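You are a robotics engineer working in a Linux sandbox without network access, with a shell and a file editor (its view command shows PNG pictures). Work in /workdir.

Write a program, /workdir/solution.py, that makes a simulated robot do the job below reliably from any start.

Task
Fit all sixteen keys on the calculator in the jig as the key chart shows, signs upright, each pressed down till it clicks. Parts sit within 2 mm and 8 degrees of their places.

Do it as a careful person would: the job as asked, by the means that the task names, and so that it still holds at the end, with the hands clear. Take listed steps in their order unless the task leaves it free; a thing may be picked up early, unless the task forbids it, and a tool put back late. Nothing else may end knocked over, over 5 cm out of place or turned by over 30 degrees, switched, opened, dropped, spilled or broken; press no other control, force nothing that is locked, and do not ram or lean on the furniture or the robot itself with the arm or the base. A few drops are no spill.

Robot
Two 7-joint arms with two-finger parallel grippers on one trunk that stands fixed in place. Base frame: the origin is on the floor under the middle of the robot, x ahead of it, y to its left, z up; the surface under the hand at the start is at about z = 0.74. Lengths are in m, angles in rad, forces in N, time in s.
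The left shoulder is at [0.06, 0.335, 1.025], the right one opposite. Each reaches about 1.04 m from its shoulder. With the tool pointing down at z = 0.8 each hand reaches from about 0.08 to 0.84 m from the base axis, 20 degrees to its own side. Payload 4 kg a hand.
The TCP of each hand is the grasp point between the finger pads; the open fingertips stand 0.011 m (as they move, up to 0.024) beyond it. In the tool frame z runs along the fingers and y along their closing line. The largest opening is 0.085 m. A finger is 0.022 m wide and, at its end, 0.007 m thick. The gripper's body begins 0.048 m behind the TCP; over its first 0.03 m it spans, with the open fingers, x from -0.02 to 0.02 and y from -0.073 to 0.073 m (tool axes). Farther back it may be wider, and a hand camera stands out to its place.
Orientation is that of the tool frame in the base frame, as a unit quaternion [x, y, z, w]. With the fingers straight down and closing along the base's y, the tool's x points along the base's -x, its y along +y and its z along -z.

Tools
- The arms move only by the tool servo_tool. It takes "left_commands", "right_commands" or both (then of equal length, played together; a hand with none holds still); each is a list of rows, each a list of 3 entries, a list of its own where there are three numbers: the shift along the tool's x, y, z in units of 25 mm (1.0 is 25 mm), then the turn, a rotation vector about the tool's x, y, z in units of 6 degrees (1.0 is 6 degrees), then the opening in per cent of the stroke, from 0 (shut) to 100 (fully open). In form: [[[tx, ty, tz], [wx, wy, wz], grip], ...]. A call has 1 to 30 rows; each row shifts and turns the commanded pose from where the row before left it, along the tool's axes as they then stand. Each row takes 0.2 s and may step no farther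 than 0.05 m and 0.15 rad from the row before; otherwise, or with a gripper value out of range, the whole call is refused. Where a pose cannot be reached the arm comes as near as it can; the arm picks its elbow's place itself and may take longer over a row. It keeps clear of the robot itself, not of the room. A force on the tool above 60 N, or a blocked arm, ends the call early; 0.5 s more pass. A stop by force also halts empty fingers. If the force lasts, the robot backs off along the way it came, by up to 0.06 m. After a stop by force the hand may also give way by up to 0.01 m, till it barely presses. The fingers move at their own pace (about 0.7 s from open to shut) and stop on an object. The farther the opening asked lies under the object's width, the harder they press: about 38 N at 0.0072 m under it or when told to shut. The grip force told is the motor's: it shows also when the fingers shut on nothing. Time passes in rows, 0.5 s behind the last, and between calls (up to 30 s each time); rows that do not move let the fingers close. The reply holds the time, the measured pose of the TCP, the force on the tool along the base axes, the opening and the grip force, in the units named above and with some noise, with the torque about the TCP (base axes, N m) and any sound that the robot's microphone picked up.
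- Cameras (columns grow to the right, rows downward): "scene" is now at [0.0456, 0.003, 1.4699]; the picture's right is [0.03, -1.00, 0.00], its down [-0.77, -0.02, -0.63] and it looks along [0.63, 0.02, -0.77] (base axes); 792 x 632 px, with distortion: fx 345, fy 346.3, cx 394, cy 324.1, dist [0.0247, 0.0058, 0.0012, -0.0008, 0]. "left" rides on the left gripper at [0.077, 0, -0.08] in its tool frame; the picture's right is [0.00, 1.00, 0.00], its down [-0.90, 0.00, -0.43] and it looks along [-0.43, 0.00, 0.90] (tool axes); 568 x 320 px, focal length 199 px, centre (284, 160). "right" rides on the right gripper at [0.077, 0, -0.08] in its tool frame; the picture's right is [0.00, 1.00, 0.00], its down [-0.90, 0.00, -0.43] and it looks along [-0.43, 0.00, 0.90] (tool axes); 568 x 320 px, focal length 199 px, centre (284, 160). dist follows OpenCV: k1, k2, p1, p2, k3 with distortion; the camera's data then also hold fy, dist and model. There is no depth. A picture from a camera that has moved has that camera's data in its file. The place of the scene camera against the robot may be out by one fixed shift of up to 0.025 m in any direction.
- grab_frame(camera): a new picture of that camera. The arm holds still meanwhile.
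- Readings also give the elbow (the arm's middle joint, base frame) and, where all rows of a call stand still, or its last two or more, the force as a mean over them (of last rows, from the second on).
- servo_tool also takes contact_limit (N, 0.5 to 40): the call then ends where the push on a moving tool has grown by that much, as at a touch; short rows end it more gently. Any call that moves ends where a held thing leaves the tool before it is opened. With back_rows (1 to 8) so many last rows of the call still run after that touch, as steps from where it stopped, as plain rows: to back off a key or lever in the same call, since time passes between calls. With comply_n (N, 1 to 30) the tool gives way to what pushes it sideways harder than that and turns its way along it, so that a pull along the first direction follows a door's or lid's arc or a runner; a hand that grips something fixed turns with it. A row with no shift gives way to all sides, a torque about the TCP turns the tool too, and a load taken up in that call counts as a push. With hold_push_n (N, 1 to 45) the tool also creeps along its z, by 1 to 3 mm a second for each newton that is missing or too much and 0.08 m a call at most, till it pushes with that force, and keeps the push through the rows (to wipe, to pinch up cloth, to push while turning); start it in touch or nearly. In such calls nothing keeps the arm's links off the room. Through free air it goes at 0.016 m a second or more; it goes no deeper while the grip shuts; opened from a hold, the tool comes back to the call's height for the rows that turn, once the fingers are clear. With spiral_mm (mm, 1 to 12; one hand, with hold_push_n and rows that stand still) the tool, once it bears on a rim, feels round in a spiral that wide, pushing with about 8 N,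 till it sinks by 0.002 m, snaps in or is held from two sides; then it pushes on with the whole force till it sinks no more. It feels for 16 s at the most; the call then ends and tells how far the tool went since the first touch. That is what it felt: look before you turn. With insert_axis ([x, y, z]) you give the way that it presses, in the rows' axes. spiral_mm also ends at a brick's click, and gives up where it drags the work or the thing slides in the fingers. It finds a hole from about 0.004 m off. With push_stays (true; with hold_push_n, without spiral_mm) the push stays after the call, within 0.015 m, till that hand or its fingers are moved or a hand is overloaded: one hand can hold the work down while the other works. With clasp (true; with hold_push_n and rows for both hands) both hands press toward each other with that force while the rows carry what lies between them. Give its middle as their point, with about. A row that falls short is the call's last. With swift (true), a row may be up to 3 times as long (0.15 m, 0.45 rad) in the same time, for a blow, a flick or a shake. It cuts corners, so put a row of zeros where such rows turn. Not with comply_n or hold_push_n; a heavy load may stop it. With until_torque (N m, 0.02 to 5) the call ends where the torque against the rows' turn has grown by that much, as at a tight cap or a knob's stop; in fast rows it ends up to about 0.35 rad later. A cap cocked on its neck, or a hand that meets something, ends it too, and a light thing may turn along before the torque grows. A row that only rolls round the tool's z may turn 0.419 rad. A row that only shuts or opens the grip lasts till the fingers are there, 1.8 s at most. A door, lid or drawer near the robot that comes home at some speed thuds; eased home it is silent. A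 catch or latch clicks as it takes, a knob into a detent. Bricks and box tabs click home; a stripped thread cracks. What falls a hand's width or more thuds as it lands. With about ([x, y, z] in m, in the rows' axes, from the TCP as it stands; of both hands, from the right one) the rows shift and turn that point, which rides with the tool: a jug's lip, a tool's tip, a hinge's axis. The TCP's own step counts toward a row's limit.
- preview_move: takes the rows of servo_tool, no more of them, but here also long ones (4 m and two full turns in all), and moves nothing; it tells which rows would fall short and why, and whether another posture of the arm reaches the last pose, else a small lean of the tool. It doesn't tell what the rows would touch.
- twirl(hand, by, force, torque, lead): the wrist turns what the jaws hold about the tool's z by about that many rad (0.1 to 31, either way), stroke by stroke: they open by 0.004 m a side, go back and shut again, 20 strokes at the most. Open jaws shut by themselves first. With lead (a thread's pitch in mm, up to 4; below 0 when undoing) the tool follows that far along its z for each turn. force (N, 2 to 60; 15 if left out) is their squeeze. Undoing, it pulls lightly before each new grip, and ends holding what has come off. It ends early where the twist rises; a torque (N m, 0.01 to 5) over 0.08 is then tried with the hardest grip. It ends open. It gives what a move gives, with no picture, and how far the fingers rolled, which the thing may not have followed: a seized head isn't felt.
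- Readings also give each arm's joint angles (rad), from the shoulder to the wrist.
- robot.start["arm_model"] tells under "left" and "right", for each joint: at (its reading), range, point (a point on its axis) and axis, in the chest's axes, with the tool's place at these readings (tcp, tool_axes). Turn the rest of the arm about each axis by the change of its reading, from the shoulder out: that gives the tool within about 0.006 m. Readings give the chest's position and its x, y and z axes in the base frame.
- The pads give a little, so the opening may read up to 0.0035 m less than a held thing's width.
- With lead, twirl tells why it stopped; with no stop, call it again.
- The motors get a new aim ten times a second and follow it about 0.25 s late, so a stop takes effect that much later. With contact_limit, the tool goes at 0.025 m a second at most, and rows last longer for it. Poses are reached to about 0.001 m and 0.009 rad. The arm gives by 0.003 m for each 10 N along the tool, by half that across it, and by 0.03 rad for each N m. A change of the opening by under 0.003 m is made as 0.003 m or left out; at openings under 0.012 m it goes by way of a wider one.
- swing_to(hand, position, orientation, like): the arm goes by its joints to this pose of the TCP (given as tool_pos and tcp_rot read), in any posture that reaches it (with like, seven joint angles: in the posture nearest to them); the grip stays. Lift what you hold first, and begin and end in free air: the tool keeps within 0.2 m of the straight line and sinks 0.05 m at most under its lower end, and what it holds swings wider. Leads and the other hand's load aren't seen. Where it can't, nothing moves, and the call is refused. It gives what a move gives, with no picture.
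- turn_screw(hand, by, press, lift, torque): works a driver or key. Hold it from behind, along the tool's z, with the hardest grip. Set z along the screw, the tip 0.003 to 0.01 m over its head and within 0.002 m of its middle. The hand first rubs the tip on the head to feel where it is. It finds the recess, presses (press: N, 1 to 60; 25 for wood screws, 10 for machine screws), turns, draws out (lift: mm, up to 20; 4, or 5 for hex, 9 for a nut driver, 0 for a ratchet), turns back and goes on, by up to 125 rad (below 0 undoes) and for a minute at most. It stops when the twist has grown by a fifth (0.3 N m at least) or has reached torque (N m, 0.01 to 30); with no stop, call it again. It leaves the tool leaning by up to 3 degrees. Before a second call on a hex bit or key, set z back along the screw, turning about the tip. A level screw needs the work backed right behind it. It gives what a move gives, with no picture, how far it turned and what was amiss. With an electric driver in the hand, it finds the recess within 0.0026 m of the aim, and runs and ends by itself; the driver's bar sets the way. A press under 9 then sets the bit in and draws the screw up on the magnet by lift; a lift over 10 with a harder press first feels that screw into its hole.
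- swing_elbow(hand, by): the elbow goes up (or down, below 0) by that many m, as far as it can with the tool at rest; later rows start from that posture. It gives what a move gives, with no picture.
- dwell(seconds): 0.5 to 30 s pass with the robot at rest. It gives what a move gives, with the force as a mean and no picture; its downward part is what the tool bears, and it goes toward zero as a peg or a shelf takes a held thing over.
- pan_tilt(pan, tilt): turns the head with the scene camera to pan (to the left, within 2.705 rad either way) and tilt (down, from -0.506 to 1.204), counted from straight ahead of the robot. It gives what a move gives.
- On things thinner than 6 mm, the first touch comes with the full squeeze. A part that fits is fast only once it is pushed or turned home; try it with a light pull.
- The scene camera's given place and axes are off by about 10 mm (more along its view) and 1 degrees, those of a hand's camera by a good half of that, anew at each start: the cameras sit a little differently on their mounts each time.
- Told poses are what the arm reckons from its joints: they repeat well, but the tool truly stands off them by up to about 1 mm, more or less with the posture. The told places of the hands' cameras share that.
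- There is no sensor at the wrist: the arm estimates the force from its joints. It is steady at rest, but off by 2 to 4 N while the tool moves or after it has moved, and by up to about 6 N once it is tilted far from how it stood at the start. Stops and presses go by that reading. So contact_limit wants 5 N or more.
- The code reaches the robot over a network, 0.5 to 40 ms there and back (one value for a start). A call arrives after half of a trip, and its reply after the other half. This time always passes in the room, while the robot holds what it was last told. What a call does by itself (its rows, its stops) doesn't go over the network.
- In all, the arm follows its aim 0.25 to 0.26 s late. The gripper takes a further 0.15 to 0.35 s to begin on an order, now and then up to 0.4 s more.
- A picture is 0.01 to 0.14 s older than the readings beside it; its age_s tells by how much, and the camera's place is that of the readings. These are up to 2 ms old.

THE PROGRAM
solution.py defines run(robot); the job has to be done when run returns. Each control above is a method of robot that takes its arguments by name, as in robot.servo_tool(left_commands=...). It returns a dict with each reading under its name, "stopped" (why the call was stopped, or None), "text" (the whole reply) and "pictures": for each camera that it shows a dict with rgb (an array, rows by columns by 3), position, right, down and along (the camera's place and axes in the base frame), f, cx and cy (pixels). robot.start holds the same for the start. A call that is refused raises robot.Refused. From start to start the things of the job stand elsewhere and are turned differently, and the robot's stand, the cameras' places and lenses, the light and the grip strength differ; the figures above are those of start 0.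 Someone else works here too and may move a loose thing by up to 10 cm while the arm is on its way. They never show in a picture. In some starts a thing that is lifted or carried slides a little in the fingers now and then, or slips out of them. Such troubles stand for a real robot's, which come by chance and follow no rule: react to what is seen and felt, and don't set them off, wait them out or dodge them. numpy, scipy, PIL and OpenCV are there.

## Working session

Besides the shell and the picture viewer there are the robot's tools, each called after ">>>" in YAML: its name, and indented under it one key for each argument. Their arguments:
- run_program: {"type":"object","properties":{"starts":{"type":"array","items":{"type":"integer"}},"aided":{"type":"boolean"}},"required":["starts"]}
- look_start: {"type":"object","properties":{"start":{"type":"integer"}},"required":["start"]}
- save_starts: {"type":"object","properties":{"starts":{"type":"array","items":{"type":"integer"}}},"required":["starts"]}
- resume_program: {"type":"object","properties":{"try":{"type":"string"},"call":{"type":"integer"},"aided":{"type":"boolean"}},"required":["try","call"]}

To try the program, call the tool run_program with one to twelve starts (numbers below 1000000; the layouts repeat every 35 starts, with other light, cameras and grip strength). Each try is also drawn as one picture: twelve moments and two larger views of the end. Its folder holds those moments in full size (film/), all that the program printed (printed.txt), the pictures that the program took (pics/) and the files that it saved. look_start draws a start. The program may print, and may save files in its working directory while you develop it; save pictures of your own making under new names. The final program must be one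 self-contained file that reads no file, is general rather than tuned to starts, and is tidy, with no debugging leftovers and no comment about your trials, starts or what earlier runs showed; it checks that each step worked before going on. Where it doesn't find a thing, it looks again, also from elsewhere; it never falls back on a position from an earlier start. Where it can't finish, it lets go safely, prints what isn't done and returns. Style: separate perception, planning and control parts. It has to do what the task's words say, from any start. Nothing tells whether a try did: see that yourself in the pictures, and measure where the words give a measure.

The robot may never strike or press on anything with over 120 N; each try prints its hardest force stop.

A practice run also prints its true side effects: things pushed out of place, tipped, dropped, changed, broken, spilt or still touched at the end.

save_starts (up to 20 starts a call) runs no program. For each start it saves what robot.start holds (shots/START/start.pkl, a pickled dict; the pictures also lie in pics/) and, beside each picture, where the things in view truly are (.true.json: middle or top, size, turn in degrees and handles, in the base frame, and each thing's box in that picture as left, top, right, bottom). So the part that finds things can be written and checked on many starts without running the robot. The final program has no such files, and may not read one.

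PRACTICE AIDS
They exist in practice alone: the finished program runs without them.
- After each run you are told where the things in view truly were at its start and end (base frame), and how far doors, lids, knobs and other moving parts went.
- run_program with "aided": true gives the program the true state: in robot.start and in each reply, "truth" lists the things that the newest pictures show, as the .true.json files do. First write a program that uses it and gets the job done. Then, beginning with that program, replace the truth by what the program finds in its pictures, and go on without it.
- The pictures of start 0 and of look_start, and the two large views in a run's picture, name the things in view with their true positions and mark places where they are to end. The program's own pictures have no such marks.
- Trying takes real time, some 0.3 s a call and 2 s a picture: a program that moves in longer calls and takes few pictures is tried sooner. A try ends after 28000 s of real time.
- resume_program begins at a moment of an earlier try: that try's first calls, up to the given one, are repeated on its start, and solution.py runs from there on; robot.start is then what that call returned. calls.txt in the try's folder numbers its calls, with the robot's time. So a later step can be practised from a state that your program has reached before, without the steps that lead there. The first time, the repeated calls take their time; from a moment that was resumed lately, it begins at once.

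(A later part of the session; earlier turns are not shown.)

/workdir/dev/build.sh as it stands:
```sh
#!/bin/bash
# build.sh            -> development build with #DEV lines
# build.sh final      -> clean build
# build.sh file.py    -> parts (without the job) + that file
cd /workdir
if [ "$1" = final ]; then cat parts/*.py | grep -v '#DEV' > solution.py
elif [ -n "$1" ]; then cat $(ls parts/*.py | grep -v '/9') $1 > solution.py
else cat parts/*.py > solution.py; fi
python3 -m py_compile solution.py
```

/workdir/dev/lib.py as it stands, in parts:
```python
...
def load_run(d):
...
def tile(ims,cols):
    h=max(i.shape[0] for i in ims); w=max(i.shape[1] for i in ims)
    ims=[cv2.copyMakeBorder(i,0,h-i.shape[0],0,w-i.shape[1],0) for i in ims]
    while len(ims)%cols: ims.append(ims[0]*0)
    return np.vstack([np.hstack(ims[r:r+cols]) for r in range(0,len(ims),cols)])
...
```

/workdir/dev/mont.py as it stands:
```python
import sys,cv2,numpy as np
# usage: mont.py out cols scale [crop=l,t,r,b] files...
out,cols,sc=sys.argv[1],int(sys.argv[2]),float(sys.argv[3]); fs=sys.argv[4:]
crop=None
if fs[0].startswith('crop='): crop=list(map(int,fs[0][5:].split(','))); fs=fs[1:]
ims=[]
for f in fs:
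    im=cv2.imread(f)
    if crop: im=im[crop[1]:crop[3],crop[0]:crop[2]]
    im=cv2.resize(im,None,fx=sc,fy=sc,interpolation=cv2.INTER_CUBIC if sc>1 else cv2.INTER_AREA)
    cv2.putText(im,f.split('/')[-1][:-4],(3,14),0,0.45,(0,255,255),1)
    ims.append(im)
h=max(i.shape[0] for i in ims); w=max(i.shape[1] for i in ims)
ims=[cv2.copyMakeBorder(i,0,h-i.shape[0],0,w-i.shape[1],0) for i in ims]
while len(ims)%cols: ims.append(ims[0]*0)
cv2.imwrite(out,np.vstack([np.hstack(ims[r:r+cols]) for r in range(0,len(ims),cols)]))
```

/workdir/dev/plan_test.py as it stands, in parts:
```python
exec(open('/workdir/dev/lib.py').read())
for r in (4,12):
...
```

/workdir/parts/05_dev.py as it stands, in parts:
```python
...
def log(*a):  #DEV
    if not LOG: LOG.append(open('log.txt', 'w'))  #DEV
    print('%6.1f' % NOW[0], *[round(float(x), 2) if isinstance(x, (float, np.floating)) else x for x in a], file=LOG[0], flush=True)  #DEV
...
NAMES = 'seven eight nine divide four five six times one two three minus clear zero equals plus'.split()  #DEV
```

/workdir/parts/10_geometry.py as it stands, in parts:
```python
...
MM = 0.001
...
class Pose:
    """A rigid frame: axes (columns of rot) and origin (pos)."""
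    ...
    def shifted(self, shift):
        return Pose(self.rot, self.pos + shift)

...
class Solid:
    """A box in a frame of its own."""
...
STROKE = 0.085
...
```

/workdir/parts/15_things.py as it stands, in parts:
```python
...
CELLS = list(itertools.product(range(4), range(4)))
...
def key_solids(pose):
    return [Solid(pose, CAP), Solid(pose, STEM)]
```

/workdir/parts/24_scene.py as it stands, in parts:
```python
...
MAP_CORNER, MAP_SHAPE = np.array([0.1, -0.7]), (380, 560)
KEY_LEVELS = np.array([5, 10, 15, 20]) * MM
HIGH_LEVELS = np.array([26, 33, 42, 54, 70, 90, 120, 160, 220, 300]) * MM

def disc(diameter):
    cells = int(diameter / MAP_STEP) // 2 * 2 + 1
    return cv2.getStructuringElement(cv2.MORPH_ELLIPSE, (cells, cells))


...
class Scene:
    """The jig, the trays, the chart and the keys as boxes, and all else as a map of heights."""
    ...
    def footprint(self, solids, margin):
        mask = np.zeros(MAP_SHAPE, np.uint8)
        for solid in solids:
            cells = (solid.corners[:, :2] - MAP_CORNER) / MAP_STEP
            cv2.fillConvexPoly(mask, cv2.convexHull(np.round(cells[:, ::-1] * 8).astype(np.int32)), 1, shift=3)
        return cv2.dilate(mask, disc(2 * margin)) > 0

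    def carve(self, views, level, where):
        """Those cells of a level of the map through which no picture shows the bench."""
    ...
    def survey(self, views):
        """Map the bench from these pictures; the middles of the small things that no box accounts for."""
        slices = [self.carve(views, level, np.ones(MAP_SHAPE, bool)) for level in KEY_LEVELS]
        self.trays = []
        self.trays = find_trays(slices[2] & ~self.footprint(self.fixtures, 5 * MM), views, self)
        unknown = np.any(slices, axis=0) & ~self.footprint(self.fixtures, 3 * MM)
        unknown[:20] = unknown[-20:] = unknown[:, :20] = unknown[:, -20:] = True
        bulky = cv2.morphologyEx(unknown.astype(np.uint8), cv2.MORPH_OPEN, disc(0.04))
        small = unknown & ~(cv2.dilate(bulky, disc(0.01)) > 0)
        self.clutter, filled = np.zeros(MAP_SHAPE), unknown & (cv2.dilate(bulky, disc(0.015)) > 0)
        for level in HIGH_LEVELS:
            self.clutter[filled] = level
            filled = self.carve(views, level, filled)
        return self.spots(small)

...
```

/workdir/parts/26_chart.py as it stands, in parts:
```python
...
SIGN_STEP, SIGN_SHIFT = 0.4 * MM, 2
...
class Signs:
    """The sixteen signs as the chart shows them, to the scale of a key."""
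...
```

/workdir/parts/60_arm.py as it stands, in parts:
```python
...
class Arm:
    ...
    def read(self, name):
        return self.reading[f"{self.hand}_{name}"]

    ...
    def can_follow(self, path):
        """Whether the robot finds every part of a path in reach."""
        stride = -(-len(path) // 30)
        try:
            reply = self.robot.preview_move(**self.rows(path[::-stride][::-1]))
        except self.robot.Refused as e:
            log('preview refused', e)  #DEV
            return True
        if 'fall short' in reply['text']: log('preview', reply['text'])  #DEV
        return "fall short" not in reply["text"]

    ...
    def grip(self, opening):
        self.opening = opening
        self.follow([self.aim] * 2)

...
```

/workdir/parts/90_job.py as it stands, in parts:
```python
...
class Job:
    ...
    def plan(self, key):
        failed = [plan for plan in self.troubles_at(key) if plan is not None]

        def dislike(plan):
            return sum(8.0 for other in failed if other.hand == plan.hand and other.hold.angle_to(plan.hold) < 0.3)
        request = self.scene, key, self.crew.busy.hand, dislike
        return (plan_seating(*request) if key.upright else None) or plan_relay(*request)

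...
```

```bash
cd /workdir && cat parts/72_study.py parts/74_carry.py parts/90_job.py
```

```text
# =============================================================================
# Control: getting to know the bench
# =============================================================================

LOOKOUTS = [(0.56, 0.03, 0.96), (0.60, -0.06, 0.93), (0.48, 0.10, 0.93), (0.66, 0.10, 0.93), (0.46, -0.10, 0.93),
            (0.56, 0.22, 0.96), (0.52, -0.20, 0.96)]
# Views of the sockets: the wrist's roll, the camera's distance and how far the sockets lie to its side.
CALIBRATION_VIEWS = [(0.5, 0.22, 0.15), (0.5, 0.22, -0.15), (0.5, 0.16, 0.03), (1.5, 0.16, -0.03), (2.5, 0.165, 0.03),
                     (3.5, 0.165, 0.0), (4.7, 0.16, 0.0)]
SURVEY_SPOTS = [(0.09, 0.11), (0.27, 0.11), (0.27, -0.02), (0.09, -0.02), (0.09, -0.16), (0.27, -0.16)]
PLAIN_KEY, DOUBTFUL_KEY = 0.42, 0.27  # shares of the evidence that a key can give
SURE_SIGN, SURE_TURN = 12.0, 3.0  # leads of a reading over the next best


def find_jig(crew):
    """Look down on the bench from above till the calculator shows; its rough frame."""
    arm = crew.use("left")
    for place in LOOKOUTS:
        arm.go(Pose(tool_rot(0.1), place))
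        sighting = find_calculator(arm.look(), BENCH_HEIGHT_GUESS)
        if sighting:
            return sighting.frame
    raise Setback("the calculator is not in sight")


def touch_deck(crew, arm):
    """Feel for the calculator's bare deck with shut fingers; the height of the bench as this arm reckons it."""
    target = crew.scene.frame((-0.015 * SIDE[arm.hand], -0.02, DECK_HEIGHT + 0.025))
    sideways = np.cross(outward(arm.hand, target), UP)
    turns = [tool_rot(bearing(arm.hand, target) + 0.5 * SIDE[arm.hand], sideways * lean) for lean in np.arange(0, 0.5, 0.05)]
    poses = [Pose(rot, target - rot[:, 2] * fingertip(0)) for rot in turns]
    arm.opening = 0.0
    crew.travel(arm, next((pose for pose in poses if at_ease(arm.hand, pose)), poses[-1]))
    for _ in range(3):
        if not arm.step(-0.05 * UP, 4 * MM, contact_limit=6):
            touched = arm.pose(FINGERTIPS)[:, 2].min()
            arm.step(-3 * MM * UP)
            pressed = arm.pose(FINGERTIPS)[:, 2].min()
            log('touch', arm.hand, touched * 1000, pressed * 1000, arm.read('force'))  #DEV
            if touched - pressed < MM:
                arm.step(0.04 * UP)
                return touched - DECK_HEIGHT
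    raise Setback("the calculator's deck was not felt")


def calibrate_arm(crew, arm):
    """Find how the arm's camera sits and where this arm has the calculator; its frame and the pictures."""
    bench, side = touch_deck(crew, arm), SIDE[arm.hand]
    middle = crew.scene.frame((0, 0, DECK_HEIGHT))
    views = []
    for further in (0.0, 0.45, 0.9):
        yaws = [bearing(arm.hand, middle) + side * (roll + further) for roll, _, _ in CALIBRATION_VIEWS]
        views += crew.look_from(arm, [viewpoint(arm.hand, middle + turn(UP, yaw)[:, 1] * aside, yaw, distance)
                                      for yaw, (_, distance, aside) in zip(yaws, CALIBRATION_VIEWS)])
        frame = calibrate(arm.camera, views, bench)
        if frame is not None:
            log('calibrated', arm.hand, pp(frame), np.degrees(frame.yaw), arm.camera.residual[0], arm.camera.residual[1][:6] * 1000, arm.camera.residual[2], len(views))  #DEV
            return frame, views
    raise Setback(f"the {arm.hand} camera does not show the sockets well")


def read_chart(crew):
    """Look at the chart behind the jig from several places; its signs."""
    scene, sightings = crew.scene, []
    guess = scene.frame @ chart_pose(0.05, 0.27, 0.11, 0.0, CHART_SLOPE)
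    lean = guess.rot[:, 0] * np.radians(44)
    for hand, aside, distance in [("left", -0.05, 0.3), ("left", 0.04, 0.3), ("left", 0.0, 0.28), ("left", -0.1, 0.36),
                                  ("right", 0.1, 0.36), ("right", 0.0, 0.36), ("right", 0.05, 0.3)]:
        arm = crew.use(hand)
        pose = viewpoint(hand, guess((aside, 0, 0)), guess.yaw + np.pi / 2, distance, lean, drop=-0.2)
        for view in crew.look_from(arm, [pose]):
            cells = find_chart_cells(view, guess)
            log('chart', cells is not None)  #DEV
            if cells is not None:
                sightings.append((view, cells))
                guess = guess @ Pose(pos=view.on_plane(cells, guess).mean(axis=0))
        if len(sightings) == 3:
            break
    if len(sightings) < 2:
        raise Setback("the key chart is not readable")
    scene.charts = [locate_chart(sightings, guess)]
    log('chart', pp(scene.frame.inverse() @ scene.charts[0].pose), scene.charts[0].extent[0, 0] / CHART_CARD[0, 0])  #DEV
    keep('chart', (scene.charts[0].pose.rot, scene.charts[0].pose.pos, scene.charts[0].extent, Signs(sightings).pictures))  #DEV
    return Signs(sightings)


def prepare(crew):
    """Park both arms, find the calculator and set both cameras by it; the pictures that were taken."""
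    for arm in crew.arms.values():
        crew.park(arm)
    TAG[0] = 'lookout'  #DEV
    crew.scene = Scene(find_jig(crew))
    TAG[0] = 'cal'  #DEV
    right = crew.use("right")
    frame, views = calibrate_arm(crew, right)
    crew.scene = Scene(frame)
    left = crew.use("left")
    own, more = calibrate_arm(crew, left)
    left.shift = frame.pos - own.pos
    left.aim = left.aim.shifted(left.shift)
    crew.scene = Scene(Pose.flat(*frame.pos, frame.yaw + wrap(own.yaw - frame.yaw) / 2))
    keep('frame', (crew.scene.frame.rot, crew.scene.frame.pos, left.shift))  #DEV
    return views + [view.shifted(left.shift) for view in more]


def consider(scene, views, spot):
    """Add a loose key to the scene if the pictures show one near this spot that is not yet known."""
    views = best_views(views, spot, 5)
    if not views:
        return
    fit = fit_key(scene, views, spot, UPRIGHT_TURNS)
    if fit.share < PLAIN_KEY + 0.1:
        fit = fit_key(scene, views, spot, ALL_TURNS)
    key = Key(fit.pose, views=views)
    apart = all(solid.distance(key.middle) > 3 * MM for solid in scene.solids(key.middle, 0.02))
    log('  spot', spot * 1000, pp(fit.pose), 'ev', fit.evidence, 'sh', fit.share, len(views), apart)  #DEV
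    if apart and fit.share > DOUBTFUL_KEY and fit.evidence > 60:
        scene.loose.append(key)


def survey(crew, views, number):
    """Look over the bench with both hands, each time from a little elsewhere, and list the loose keys anew."""
    scene, views = crew.scene, list(views)
    TAG[0] = 'survey'  #DEV
    elsewhere = turn(UP, 2.4 * number)[:, 0] * 0.03 * (number > 0)
    for hand in sorted(HANDS, key=lambda hand: hand != crew.busy.hand):
        side = SIDE[hand]
        targets = [scene.frame((-side * across, ahead, 0)) + elsewhere for across, ahead in SURVEY_SPOTS]
        yaws = [side * max(side * bearing(hand, target) + 0.35, 0.0) for target in targets]
        views += crew.look_from(crew.use(hand), [viewpoint(hand, *pair, 0.26) for pair in zip(targets, yaws)])
    scene.loose = []
    for spot in scene.survey(views):
        if scene.missing > -2 and all(np.linalg.norm((spot - key.middle)[:2]) > 0.014 for key in scene.loose):
            consider(scene, views, spot)
    log('survey', len(views), 'views', len(scene.loose), 'keys', [pp(tray.pose) for tray in scene.trays])  #DEV


def comb(crew, hint):
    """Search the jig and the trays, on which the map shows no keys, beginning nearest to a hint."""
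    scene = crew.scene
    TAG[0] = 'comb'  #DEV
    for area in sorted([Solid(scene.frame, JIG_PLATE)] + scene.trays, key=lambda area: area.distance(hint)):
        middle, views = area.pose(area.extent.mean(axis=0)), []
        arm = crew.use(crew.handiest(middle))
        for roll in (0.6, 1.9, 3.1, 4.4, 5.7):
            views += crew.look_from(arm, [viewpoint(arm.hand, middle, bearing(arm.hand, middle) + roll, 0.2)])
        spots = plane_grid(np.ptp(area.extent, axis=0)[:2] + 0.014, 0.028).reshape(-1, 3) @ area.pose.rot.T + middle
        spots[:, 2] = scene.support(spots) + 0.01
        for spot in sorted(spots, key=lambda spot: np.linalg.norm(spot - hint)):
            consider(scene, views, spot)
            if scene.missing <= 0:
                return


def take_reading(scene, signs, key, views):
    """Read an upright key's sign and turn its frame to match; whether the reading is sure."""
    reading = signs.read(views, key.pose, scene.solids(key.middle, 0.08, key))
    log('  read', NAMES[CELLS.index(reading.cell)], 'rev', reading.reversed, 'lead', reading.lead, 'turn', reading.turn_lead, 'like', reading.likeness)  #DEV
    if reading.lead < SURE_SIGN or reading.likeness < 0.7 or reading.cell in scene.fitted:
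        return False
    key.cell = reading.cell
    if not signs.needs_turn(key.cell):
        return True
    if reading.reversed:
        key.pose = key.pose @ HALF_TURN
    return reading.turn_lead > SURE_TURN


def study(crew, signs, key):
    """Look at a key from nearby till its pose is sure, and its sign too if it stands upright."""
    scene, close, earlier = crew.scene, [], key.views[:3]
    TAG[0] = 'study'  #DEV
    key.cell = None
    while len(close) < 6:
        close.append(crew.look_at(key.middle, close))
        fit = fit_key(scene, close + earlier, key.middle, ALL_TURNS, key)
        newest = rate_key(close[-1:], fit.pose, scene.solids(key.middle, 0.08, key))
        log('  study', close[-1].number, pp(fit.pose), 'ev', fit.evidence, 'sh', fit.share, 'newest', newest.share)  #DEV
        if earlier and newest.share < DOUBTFUL_KEY:
            earlier = []
            continue
        if fit.share < DOUBTFUL_KEY and len(close) >= 3:
            break
        if fit.share > DOUBTFUL_KEY and len(close + earlier) >= 2:
            key.pose, key.views = fit.pose, close + earlier
            if take_reading(scene, signs, key, key.views) if key.upright else len(close) >= 4:
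                return
    if key.cell is None:
        raise Setback(f"no readable key at {key.middle.round(2)}")


# =============================================================================
# Control: carrying, fitting and pressing a key
# =============================================================================

HOVER = 0.035
STEM_TIP = np.array([0, 0, -KEY_HEIGHT])
ENTERED = 2.2 * MM  # a stem this deep in its socket is past the rim
PROBES = [np.zeros(3)] + [turn(UP, angle)[:, 1] * radius * MM for radius in (1.6, 3.0)
                          for angle in np.radians([0, 180, 90, 270, 45, 225, 135, 315])]


class Carry:
    """One key from its place to its goal. held is its pose in the tool frame while it is gripped."""

    def __init__(self, crew, signs, key, plan):
        self.crew, self.scene, self.signs, self.key, self.plan = crew, crew.scene, signs, key, plan
        self.arm = crew.use(plan.hand)
        self.held = self.picture = None

    @property
    def gripping(self):
        return abs(self.arm.gap - self.plan.width) < 4 * MM

    def tool_for(self, pose):
        return pose @ self.held.inverse()

    def aim_anew(self):
        """From above the key, check that it is still there and as it was read, and take its place afresh."""
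        key, solids = self.key, self.scene.solids(self.key.middle, 0.08, self.key)
        TAG[0] = 'pregrasp'  #DEV
        view = self.arm.look()
        pose = align_key([view], key.pose, solids, STANDING if key.pose.tilt < 1e-3 else [MM] * 3 + [0.02] * 3)
        evidence, most = key_evidence(view, pose, solids)
        log('  pregrasp', view.number, (pose.pos - key.pose.pos) * 1000, np.degrees(pose.angle_to(key.pose)), 'share', evidence / max(most, 1), most)  #DEV
        if evidence < 0.2 * most:
            raise Setback(f"the key at {key.middle.round(2)} has been moved")
        key.pose, cell = pose, key.cell
        if self.plan.seats:
            take_reading(self.scene, self.signs, key, [view] + key.views)
            if key.cell != cell or key.pose is not pose:
                raise Setback("a key reads otherwise than before")

    def pick(self):
        arm, key, plan = self.arm, self.key, self.plan
        arm.opening = plan.opening
        self.crew.travel(arm, (key.pose @ plan.hold).raised(HOVER))
        self.aim_anew()
        grasp = key.pose @ plan.hold
        arm.go(grasp.raised(0.022))
        arm.trim(grasp.raised(0.022), FINGERTIPS.mean(axis=0), min(plan.slack / 3, 1.2 * MM))
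        if not arm.step(-0.022 * UP, 5 * MM, contact_limit=8):
            raise Setback(f"the fingers met something at {key.middle.round(2)}")
        arm.trim(grasp, FINGERTIPS.mean(axis=0), 0.8 * MM)
        arm.grip(0.0)
        log('  gripped', arm.gap * 1000, arm.read('finger_force'), (arm.pose.pos - grasp.pos) * 1000)  #DEV
        self.held = squared(arm.pose.inverse() @ key.pose, plan.hold.rot[:, 1])
        self.scene.loose.remove(key)
        if not self.gripping:
            raise Setback(f"the grip at {key.middle.round(2)} missed")
        arm.go(arm.aim.raised(6 * MM), arm.aim.raised(HOVER), step=0.01)
        self.check_grip()
        TAG[0] = 'held'  #DEV
        self.picture = arm.look()
        before = self.held  #DEV
        keep('held', (self.held.rot, self.held.pos))  #DEV
        self.held = measure_hold(self.picture, self.held)
        log('  held', self.picture.number, (self.held(STEM_TIP) - before(STEM_TIP)) * 1000, (self.held.pos - before.pos) * 1000, np.degrees(self.held.angle_to(before)), 'share', rate_key([self.picture], self.picture.tool @ self.held, []).share)  #DEV

    def check_grip(self):
        if not self.gripping:
            raise Setback("a key slipped out of the fingers")

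    def bring(self, pose):
        """Carry the key to a pose in free air."""
        self.crew.travel(self.arm, self.tool_for(pose), self.held)
        self.check_grip()

    def let_go(self, rise):
        self.arm.grip(self.plan.opening)
        self.held = None
        self.arm.step(rise * UP, 0.01)

    def put_down(self, goal):
        arm = self.arm
        self.bring(goal.raised(0.03))
        arm.go(self.tool_for(goal.raised(3 * MM)), step=0.01)
        arm.trim(self.tool_for(goal.raised(3 * MM)), self.held.pos, 0.6 * MM)
        self.check_grip()
        arm.step(-3.8 * MM * UP, 2 * MM)
        self.key.pose, self.key.views = arm.pose @ self.held, []
        log('  put', pp(self.key.pose), arm.read('force'))  #DEV
        self.scene.loose.append(self.key)
        self.let_go(HOVER)

    def insert(self):
        """Set the stem into its socket, as far as the fingers allow; the calculator's frame as seen from there."""
        arm, cell = self.arm, self.key.cell
        self.bring((self.scene.frame @ seat(cell)).raised(STEM_LENGTH + 0.02))
        arm.go(self.tool_for((self.scene.frame @ seat(cell)).raised(STEM_LENGTH + 5 * MM)), step=0.01)
        self.check_grip()
        TAG[0] = 'hover'  #DEV
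        view = arm.look()
        frame = sight_calculator(view, self.scene)
        slide = slide_in_hand(self.picture, view, self.held)
        log('  hover', view.number, (frame(socket(cell)) - self.scene.frame(socket(cell))) * 1000, np.degrees(frame.yaw - self.scene.frame.yaw), 'slide', slide * 1000)  #DEV
        arm.heard.clear()
        for probe in PROBES:
            above = self.tool_for((frame @ Pose(pos=probe) @ seat(cell)).raised(STEM_LENGTH + 2 * MM))
            arm.follow(glide(arm.aim, above))
            arm.trim(above, self.held(STEM_TIP))
            if self.sinks(frame(socket(cell))):
                return frame
            arm.step(UP * (above.pos[2] - arm.aim.pos[2]))
            self.check_grip()
        raise Setback("a key does not enter its socket")

    def sinks(self, mouth):
        """Push the key down; whether its stem goes into the socket rather than standing on the rim."""
        def depth():
            return mouth[2] - self.arm.pose(self.held(STEM_TIP))[2]
        self.arm.step((-depth() + 4.5 * MM) * -UP, 1.7 * MM)
        first = depth()
        log('  push', first * 1000, (self.arm.pose(self.held(STEM_TIP)) - mouth)[:2] * 1000, self.arm.read('force'))  #DEV
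        if first > ENTERED:
            return True
        self.arm.step(-3 * MM * UP, 1.5 * MM)
        log('  push more', depth() * 1000, self.arm.read('force'))  #DEV
        return depth() > ENTERED or depth() > first + 1.3 * MM

    def fit(self):
        frame = self.insert()
        self.let_go(SEATING_DEPTH + 7 * MM)
        press(self.arm, frame @ seat(self.key.cell))
        self.scene.fitted[self.key.cell] = self.scene.frame @ seat(self.key.cell)

    def give_up(self):
        """After a setback: come clear, and set the key on the open bench if it is still held."""
        arm = self.arm
        if self.held is not None and self.gripping:
            arm.step(0.02 * UP)
            self.plan.hold = self.held.inverse()
            spots = free_spots(self.scene, self.key)
            line = np.round(self.plan.hold.rot[:, 1])
            for top in sorted((UP, np.cross(line, UP), np.cross(UP, line), -UP), key=lambda top: top @ self.plan.hold.rot[:, 2]):
                goal = resting_place(self.scene, self.key, self.plan, top, spots)
                if goal is not None:
                    self.put_down(goal)
                    return
        arm.grip(max(self.plan.opening, arm.gap + 4 * MM))
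        arm.step(HOVER * UP)


def press(arm, home):
    """Press a key that stands in its socket with the shut fingers, till it clicks and lies at its pose home."""
    arm.grip(0.0)
    tips = arm.pose(FINGERTIPS)
    weights = np.exp((tips[:, 2].min() - tips[:, 2]) / MM)
    point = weights @ FINGERTIPS / weights.sum()
    shift = (home.pos - arm.pose(point)) * (1, 1, 0)
    if np.linalg.norm(shift) > MM:
        arm.step(shift)
    for beyond in (5 * MM, 9 * MM, 14 * MM):
        lowest = arm.aim(FINGERTIPS)[:, 2].min()
        arm.step(UP * (home.pos[2] - beyond - lowest), 3 * MM)
        proud = arm.pose(FINGERTIPS)[:, 2].min() - home.pos[2]
        log('  press', proud * 1000, arm.read('force'), arm.heard)  #DEV
        if proud < 1.5 * MM and arm.heard:
            break
    arm.step(UP * (beyond + 0.025))
    if proud > 1.5 * MM:
        raise Setback("a key does not go home")


# =============================================================================
# Control: the job
# =============================================================================

MOST_SURVEYS = 14


class Job:
    """Surveys the bench and fits the keys it finds; after each setback it surveys again."""

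    def __init__(self, crew):
        self.crew = crew
        self.signs = None
        self.troubles = []  # (place, plan or None) of each setback

    @property
    def scene(self):
        return self.crew.scene

    def troubles_at(self, key):
        return [plan for place, plan in self.troubles if np.linalg.norm((place - key.middle)[:2]) < 0.015]

    def next_key(self):
        """Keys on the calculator come first, troublesome and tipped ones last."""
        def rank(key):
            on_calculator = key.middle[2] > self.scene.bench + DECK_HEIGHT
            return (len(self.troubles_at(key)) - on_calculator, not key.upright,
                    self.crew.handiest(key.middle) != self.crew.busy.hand, key.middle[0])
        return min(self.scene.loose, key=rank)

    def plan(self, key):
        failed = [plan for plan in self.troubles_at(key) if plan is not None]

        def dislike(plan):
            return sum(8.0 for other in failed if other.hand == plan.hand and other.hold.angle_to(plan.hold) < 0.3)
        request = self.scene, key, self.crew.busy.hand, dislike
        return (plan_seating(*request) if key.upright else None) or plan_relay(*request)

    def fit(self, key):
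        """Bring one key to its socket, by way of the open bench if it has to be turned or handed on."""
        for _ in range(5):
            place, plan, carry = key.middle, None, None
            log('KEY', pp(key.pose))  #DEV
            try:
                study(self.crew, self.signs, key)
                plan = self.plan(key)
                if plan is None:
                    raise Setback(f"no grip for the key at {place.round(2)}")
                log('  plan', plan.hand, 'seats' if plan.seats else 'relay', plan.width * 1000, plan.slack * 1000, 'lean', *[np.degrees(np.arcsin(-(pose @ plan.hold).rot[2, 0])) for pose in (key.pose, plan.goal)], 'tip', plan.hold((0, 0, 0.024)) * 1000, pp(plan.goal), self.crew.arms[plan.hand].read('joint angles'))  #DEV
                carry = Carry(self.crew, self.signs, key, plan)
                carry.pick()
                if plan.seats:
                    carry.fit()
                    log('FITTED', NAMES[CELLS.index(key.cell)], len(self.scene.fitted))  #DEV
                    return
                carry.put_down(plan.goal)
            except Setback:
                self.troubles.append((place, plan))
                self.last_seen = self.crew.busy.pose.pos
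                if carry:
                    carry.give_up()
                raise
        raise Setback("a key does not come upright")

    def work(self):
        views = prepare(self.crew)
        TAG[0] = 'chart'  #DEV
        self.signs = read_chart(self.crew)
        self.last_seen = self.scene.frame.pos
        for number in range(MOST_SURVEYS):
            try:
                survey(self.crew, views if number == 0 else [], number)
                if self.scene.missing > 0:
                    comb(self.crew, self.last_seen)
                while self.scene.loose and len(self.scene.fitted) < len(CELLS):
                    self.fit(self.next_key())
            except Setback as setback:
                print(f"setback: {setback}")
                log('SETBACK', setback)  #DEV
            if len(self.scene.fitted) == len(CELLS):
                break

    def check(self):
        """Look at the calculator from two sides; the cells whose keys are not seen in place."""
        scene, views = self.scene, []
        TAG[0] = 'check'  #DEV
        middle = scene.frame((0, 0, DECK_HEIGHT))
        arm = self.crew.use(self.crew.handiest(middle))
        for roll in (1.0, 3.1, 5.2):
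            views += self.crew.look_from(arm, [viewpoint(arm.hand, middle, bearing(arm.hand, middle) + roll, 0.16)])
        wrong = []
        for cell in CELLS:
            reading = self.signs.read(views, scene.frame @ seat(cell), [])
            log('check', NAMES[CELLS.index(cell)], NAMES[CELLS.index(reading.cell)], reading.reversed, reading.lead, reading.turn_lead, reading.likeness)  #DEV
            upside_down = reading.reversed and reading.turn_lead > SURE_TURN and self.signs.needs_turn(cell)
            if cell not in scene.fitted or reading.cell != cell or upside_down:
                wrong.append(cell)
        return wrong


def run(robot):
    crew = Crew(robot)
    job, undone = Job(crew), CELLS
    try:
        job.work()
        undone = job.check()
    except Setback as setback:
        print(f"stopped: {setback}")
        log('STOPPED', setback)  #DEV
    crew.busy.opening = STROKE
    crew.park(crew.busy)
    log('END', undone)  #DEV
    if undone:
        print("not done: the keys in (row, column)", [(row + 1, column + 1) for row, column in undone])
    else:
        print("all sixteen keys are fitted")
```

```bash
cd /workdir && ls runs/010_start1 runs/010_start1/film && ls runs/010_start1/pics | head -80 | tr '\n' ' ' && ls shots/1/pics
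```

```text
runs/010_start1:
calls.txt
film
film.png
kept.pkl
log.txt
pics
printed.txt
solution.py
views.pkl

runs/010_start1/film:
00_0s.png
01_18s.png
02_30s.png
03_42s.png
04_55s.png
05_67s.png
06_79s.png
07_93s.png
08_107s.png
09_147s.png
10_166s.png
11_183s.png
000_left.json 000_left.png 000_right.json 000_right.png 000_scene.json 000_scene.png 006_left.json 006_left.png 019_right.json 019_right.png 023_right.json 023_right.png 026_right.json 026_right.png 030_right.json 030_right.png 033_right.json 033_right.png 036_right.json 036_right.png 040_right.json 040_right.png 053_left.json 053_left.png 057_left.json 057_left.png 060_left.json 060_left.png 063_left.json 063_left.png 067_left.json 067_left.png 070_left.json 070_left.png 073_left.json 073_left.png 078_left.json 078_left.png 081_left.json 081_left.png 088_right.json 088_right.png 092_right.json 092_right.png 095_right.json 095_right.png 098_right.json 098_right.png 102_right.json 102_right.png 105_right.json 105_right.png 108_right.json 108_right.png 115_left.json 115_left.png 118_left.json 118_left.png 121_left.json 121_left.png 125_left.json 125_left.png 128_left.json 128_left.png 131_left.json 131_left.png 135_left.json 135_left.png 000_left.json
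000_left.png
000_left.true.json
000_right.json
000_right.png
000_right.true.json
000_scene.json
000_scene.png
000_scene.true.json
```

View /workdir/shots/1/pics/000_scene.png

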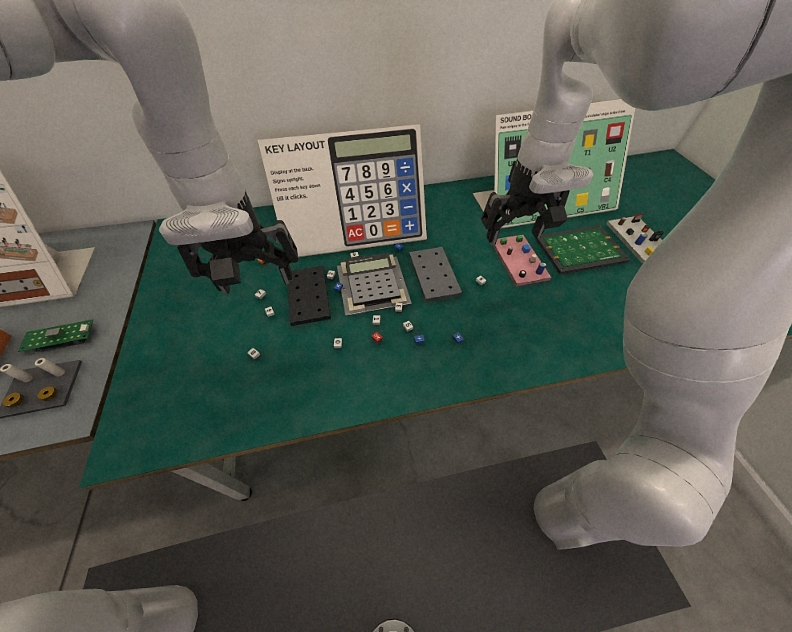

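```bash
cd /workdir && cat >> dev/lib.py <<'EOF'
def kept(d):
    out=[]
    with open(d+'/kept.pkl','rb') as f:
        while True:
            try: out.append(pickle.load(f))
            except EOFError: break
    return out
def restore(d):
    """scene (frame, chart), signs, views of a run of the job"""
    cams,V=load_run(d); K=kept(d)
    rot,pos,shift=[k[3] for k in K if k[0]=='frame'][0]
    scene=Scene(Pose(rot,pos))
    for v in V:
        if v.camera.hand=='left' and not v.rec['shift'].any(): v.tool=v.tool.shifted(shift); v.cache={}
    for i,v in enumerate(V): v.number=i
    signs=None
    for k in K:
        if k[0]=='chart':
            scene.charts=[Solid(Pose(k[3][0],k[3][1]),k[3][2])]
            signs=Signs.__new__(Signs); signs.pictures=k[3][3]
    return scene,signs,V
def show_map(scene,name):
    im=cv2.applyColorMap(np.clip(scene.clutter/0.3*255,0,255).astype(np.uint8),cv2.COLORMAP_JET)
    im[scene.clutter==0]=(40,60,20)
    im[scene.footprint(scene.fixtures,0)]=(200,200,200)
    im[scene.footprint([s for k in scene.loose for s in key_solids(k.pose)],0)]=(255,255,255)
    cv2.imwrite(name,cv2.resize(np.ascontiguousarray(im[::-1,::-1]),None,fx=1.6,fy=1.6,interpolation=cv2.INTER_NEAREST))
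EOF
cat > dev/t1.py <<'EOF'
exec(open('/workdir/dev/lib.py').read())
scene,signs,V=restore('runs/010_start1')
print([(i,v.tag,v.camera.hand) for i,v in enumerate(V)])
scene.survey([v for v in V if v.tag in('cal','survey')])
show_map(scene,'v/map.png')
cv2.imwrite('v/signs.png',cv2.resize(tile([np.clip(p,0,255).astype(np.uint8) for p in signs.pictures],4),None,fx=3,fy=3))
for c in CELLS:
    sign = signs.pictures[CELLS.index(c)]
    upside_down = np.rot90(sign, 2)[SIGN_SHIFT:-SIGN_SHIFT, SIGN_SHIFT:-SIGN_SHIFT].copy()
    print(NAMES[CELLS.index(c)],cv2.matchTemplate(sign, upside_down, cv2.TM_CCOEFF_NORMED).max())
EOF
python3 dev/t1.py && python3 dev/mont.py v/m.png 2 1 v/map.png v/signs.png
```

```text
[(0, 'lookout', 'left'), (1, 'cal', 'right'), (2, 'cal', 'right'), (3, 'cal', 'right'), (4, 'cal', 'right'), (5, 'cal', 'right'), (6, 'cal', 'right'), (7, 'cal', 'right'), (8, 'cal', 'left'), (9, 'cal', 'left'), (10, 'cal', 'left'), (11, 'cal', 'left'), (12, 'cal', 'left'), (13, 'cal', 'left'), (14, 'cal', 'left'), (15, 'chart', 'left'), (16, 'chart', 'left'), (17, 'chart', 'right'), (18, 'survey', 'right'), (19, 'survey', 'right'), (20, 'survey', 'right'), (21, 'survey', 'right'), (22, 'survey', 'right'), (23, 'survey', 'right'), (24, 'survey', 'left'), (25, 'survey', 'left'), (26, 'survey', 'left'), (27, 'survey', 'left'), (28, 'survey', 'left'), (29, 'survey', 'left'), (30, 'study', 'left')]
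seven 0.65679663
eight 0.9225709
nine 0.56159335
divide 0.9737834
four 0.4198316
five 0.7869189
six 0.52937686
times 0.99463993
one 0.79478735
two 0.7445512
three 0.7205208
minus 0.9765726
clear 0.41963816
zero 0.98225516
equals 0.98086536
plus 0.9852314
```

View /workdir/v/m.png

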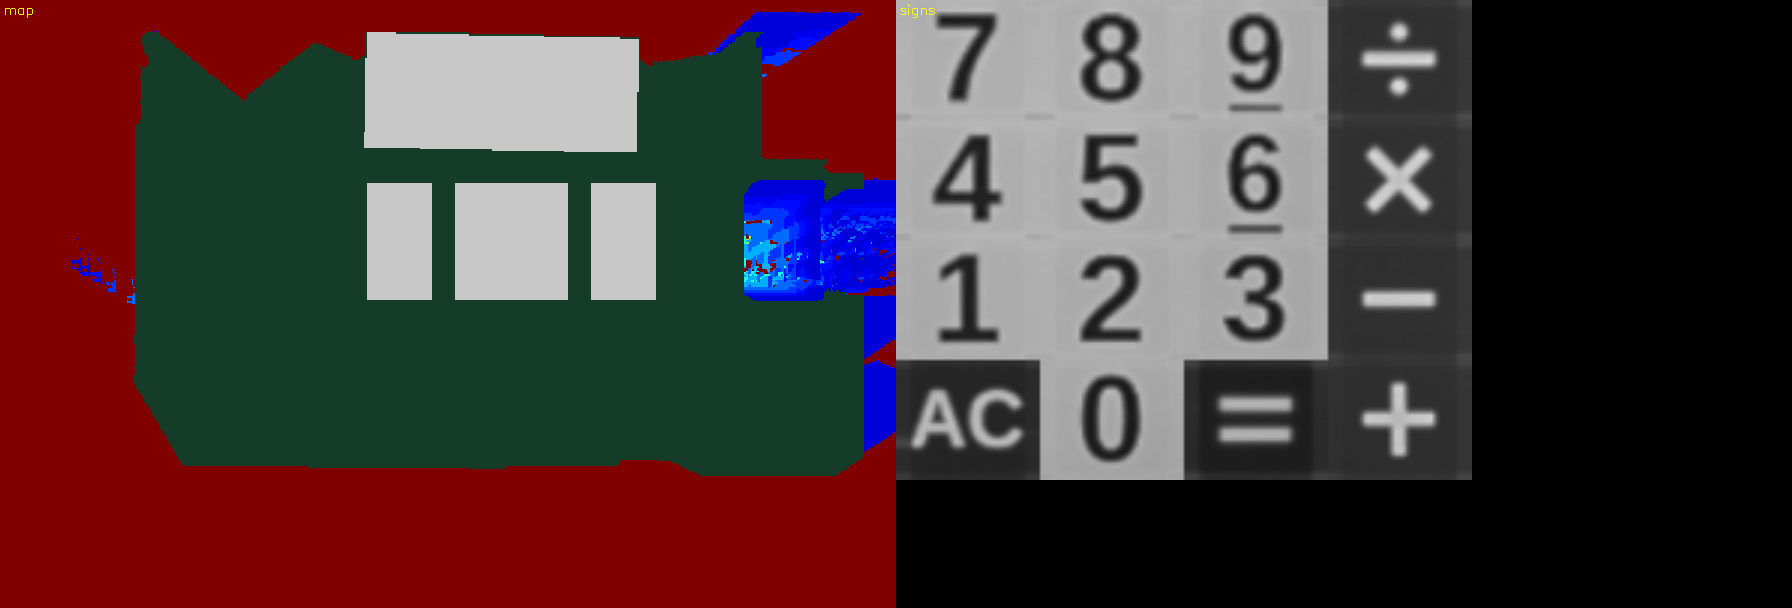

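```bash
cd /workdir && python3 - <<'EOF'
import re
def sub(f,a,b):
    s=open(f).read(); assert a in s,(f,a); open(f,'w').write(s.replace(a,b,1))
sub('parts/24_scene.py','''        self.clutter, filled = np.zeros(MAP_SHAPE), unknown & (cv2.dilate(bulky, disc(0.015)) > 0)
        for level in HIGH_LEVELS:
            self.clutter[filled] = level
            filled = self.carve(views, level, filled)
''','''        before_bench = (np.cumsum(~unknown, axis=0) == 0) & (self.floor[..., 0] < NEAR_SIDE)
        self.clutter, filled = np.zeros(MAP_SHAPE), unknown & ~before_bench & (cv2.dilate(bulky, disc(0.015)) > 0)
        for level in HIGH_LEVELS:
            self.clutter[filled] = level
            filled = self.carve(views, level, filled & ((level < 0.15) | (self.floor[..., 0] > NEAR_SIDE + 0.1)))
''')
sub('parts/24_scene.py','''HIGH_LEVELS =''','''NEAR_SIDE = 0.42  # the bench begins nearer than this, and tall things stand well behind it
HIGH_LEVELS =''')
sub('parts/60_arm.py','''        self.opening = opening
        self.follow''','''        self.opening = min(opening, STROKE)
        self.follow''')
sub('parts/60_arm.py','''        except self.robot.Refused as e:
            log('preview refused', e)  #DEV
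''','''        except self.robot.Refused:
            log('preview refused')  #DEV
''')
sub('parts/74_carry.py','''        arm.grip(max(self.plan.opening, arm.gap + 4 * MM))
''','''        arm.grip(max(self.plan.opening, arm.gap + 4 * MM))
''')
sub('parts/90_job.py','''        self.signs = None
''','''        self.signs = self.last_seen = None
''')
EOF
cat > dev/ed.py <<'EOF'
def sub(f,a,b):
    f='/workdir/parts/'+f
    s=open(f).read(); assert s.count(a)==1,(f,s.count(a),a); open(f,'w').write(s.replace(a,b,1))
EOF
dev/build.sh
```

```text
(no output)
```

>>> run_program:
  starts: [1]

```text
start 1: the program ran to its end; ended at 2881 s after 1656 calls; force stops 0; side effects: none; picture: runs/011_start1/film.png
truly, at the start (base frame, m): seven key middle [0.693, 0.196, 0.75], turned -41.0 degrees; eight key middle [0.511, 0.209, 0.75], turned 41.0 degrees; nine key middle [0.628, 0.173, 0.75], turned -164.0 degrees; divide key middle [0.464, -0.176, 0.75], turned -90.0 degrees; four key middle [0.781, -0.068, 0.75], turned 94.0 degrees; five key middle [0.508, -0.159, 0.75], turned -164.0 degrees; six key middle [0.611, -0.388, 0.75], turned -156.0 degrees; times key middle [0.672, -0.007, 0.75], turned 148.0 degrees; one key middle [0.543, -0.087, 0.75], turned 165.0 degrees; two key middle [0.721, 0.007, 0.75], turned -24.0 degrees; three key middle [0.57, -0.15, 0.75], turned -19.0 degrees; minus key middle [0.788, -0.2, 0.75], turned -141.0 degrees; clear key middle [0.491, -0.079, 0.75], turned 32.0 degrees; zero key middle [0.496, 0.015, 0.75], turned 168.0 degrees; equals key middle [0.823, 0.19, 0.75], turned 132.0 degrees; plus key middle [0.447, -0.268, 0.75], turned 16.0 degrees
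truly, at the end (base frame, m): seven key middle [0.681, -0.061, 0.77], turned -90.0 degrees; eight key middle [0.681, -0.087, 0.766], turned -90.0 degrees; nine key middle [0.681, -0.115, 0.77], turned -90.0 degrees; divide key middle [0.681, -0.141, 0.766], turned 90.0 degrees; four key middle [0.659, -0.06, 0.766], turned -90.0 degrees; five key middle [0.66, -0.087, 0.766], turned -90.0 degrees; six key middle [0.659, -0.114, 0.766], turned -90.0 degrees; times key middle [0.66, -0.141, 0.766], turned -92.0 degrees; one key middle [0.638, -0.06, 0.766], turned -89.0 degrees; two key middle [0.637, -0.087, 0.766], turned -90.0 degrees; three key middle [0.638, -0.114, 0.766], turned -89.0 degrees; minus key middle [0.638, -0.141, 0.766], turned 90.0 degrees; clear key middle [0.615, -0.06, 0.766], turned -90.0 degrees; zero key middle [0.615, -0.087, 0.766], turned -90.0 degrees; equals key middle [0.616, -0.114, 0.766], turned -90.0 degrees; plus key middle [0.615, -0.141, 0.766], turned -90.0 degrees
setback: no readable key at [ 0.54 -0.09  0.75]
setback: a key does not go home
setback: a key does not go home
setback: no hand can look at [ 0.97 -0.29  0.75]
setback: no grip for the key at [ 0.68 -0.12  0.78]
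setback: no readable key at [ 0.93 -0.33  0.75]
setback: no grip for the key at [ 0.68 -0.06  0.78]
setback: no grip for the key at [ 0.68 -0.12  0.78]
setback: no readable key at [ 0.97 -0.32  0.75]
setback: no grip for the key at [ 0.68 -0.12  0.78]
setback: no grip for the key at [ 0.68 -0.12  0.78]
setback: no grip for the key at [ 0.68 -0.12  0.78]
setback: no readable key at [ 0.92 -0.32  0.75]
not done: the keys in (row, column) [(1, 1), (1, 3)]
```

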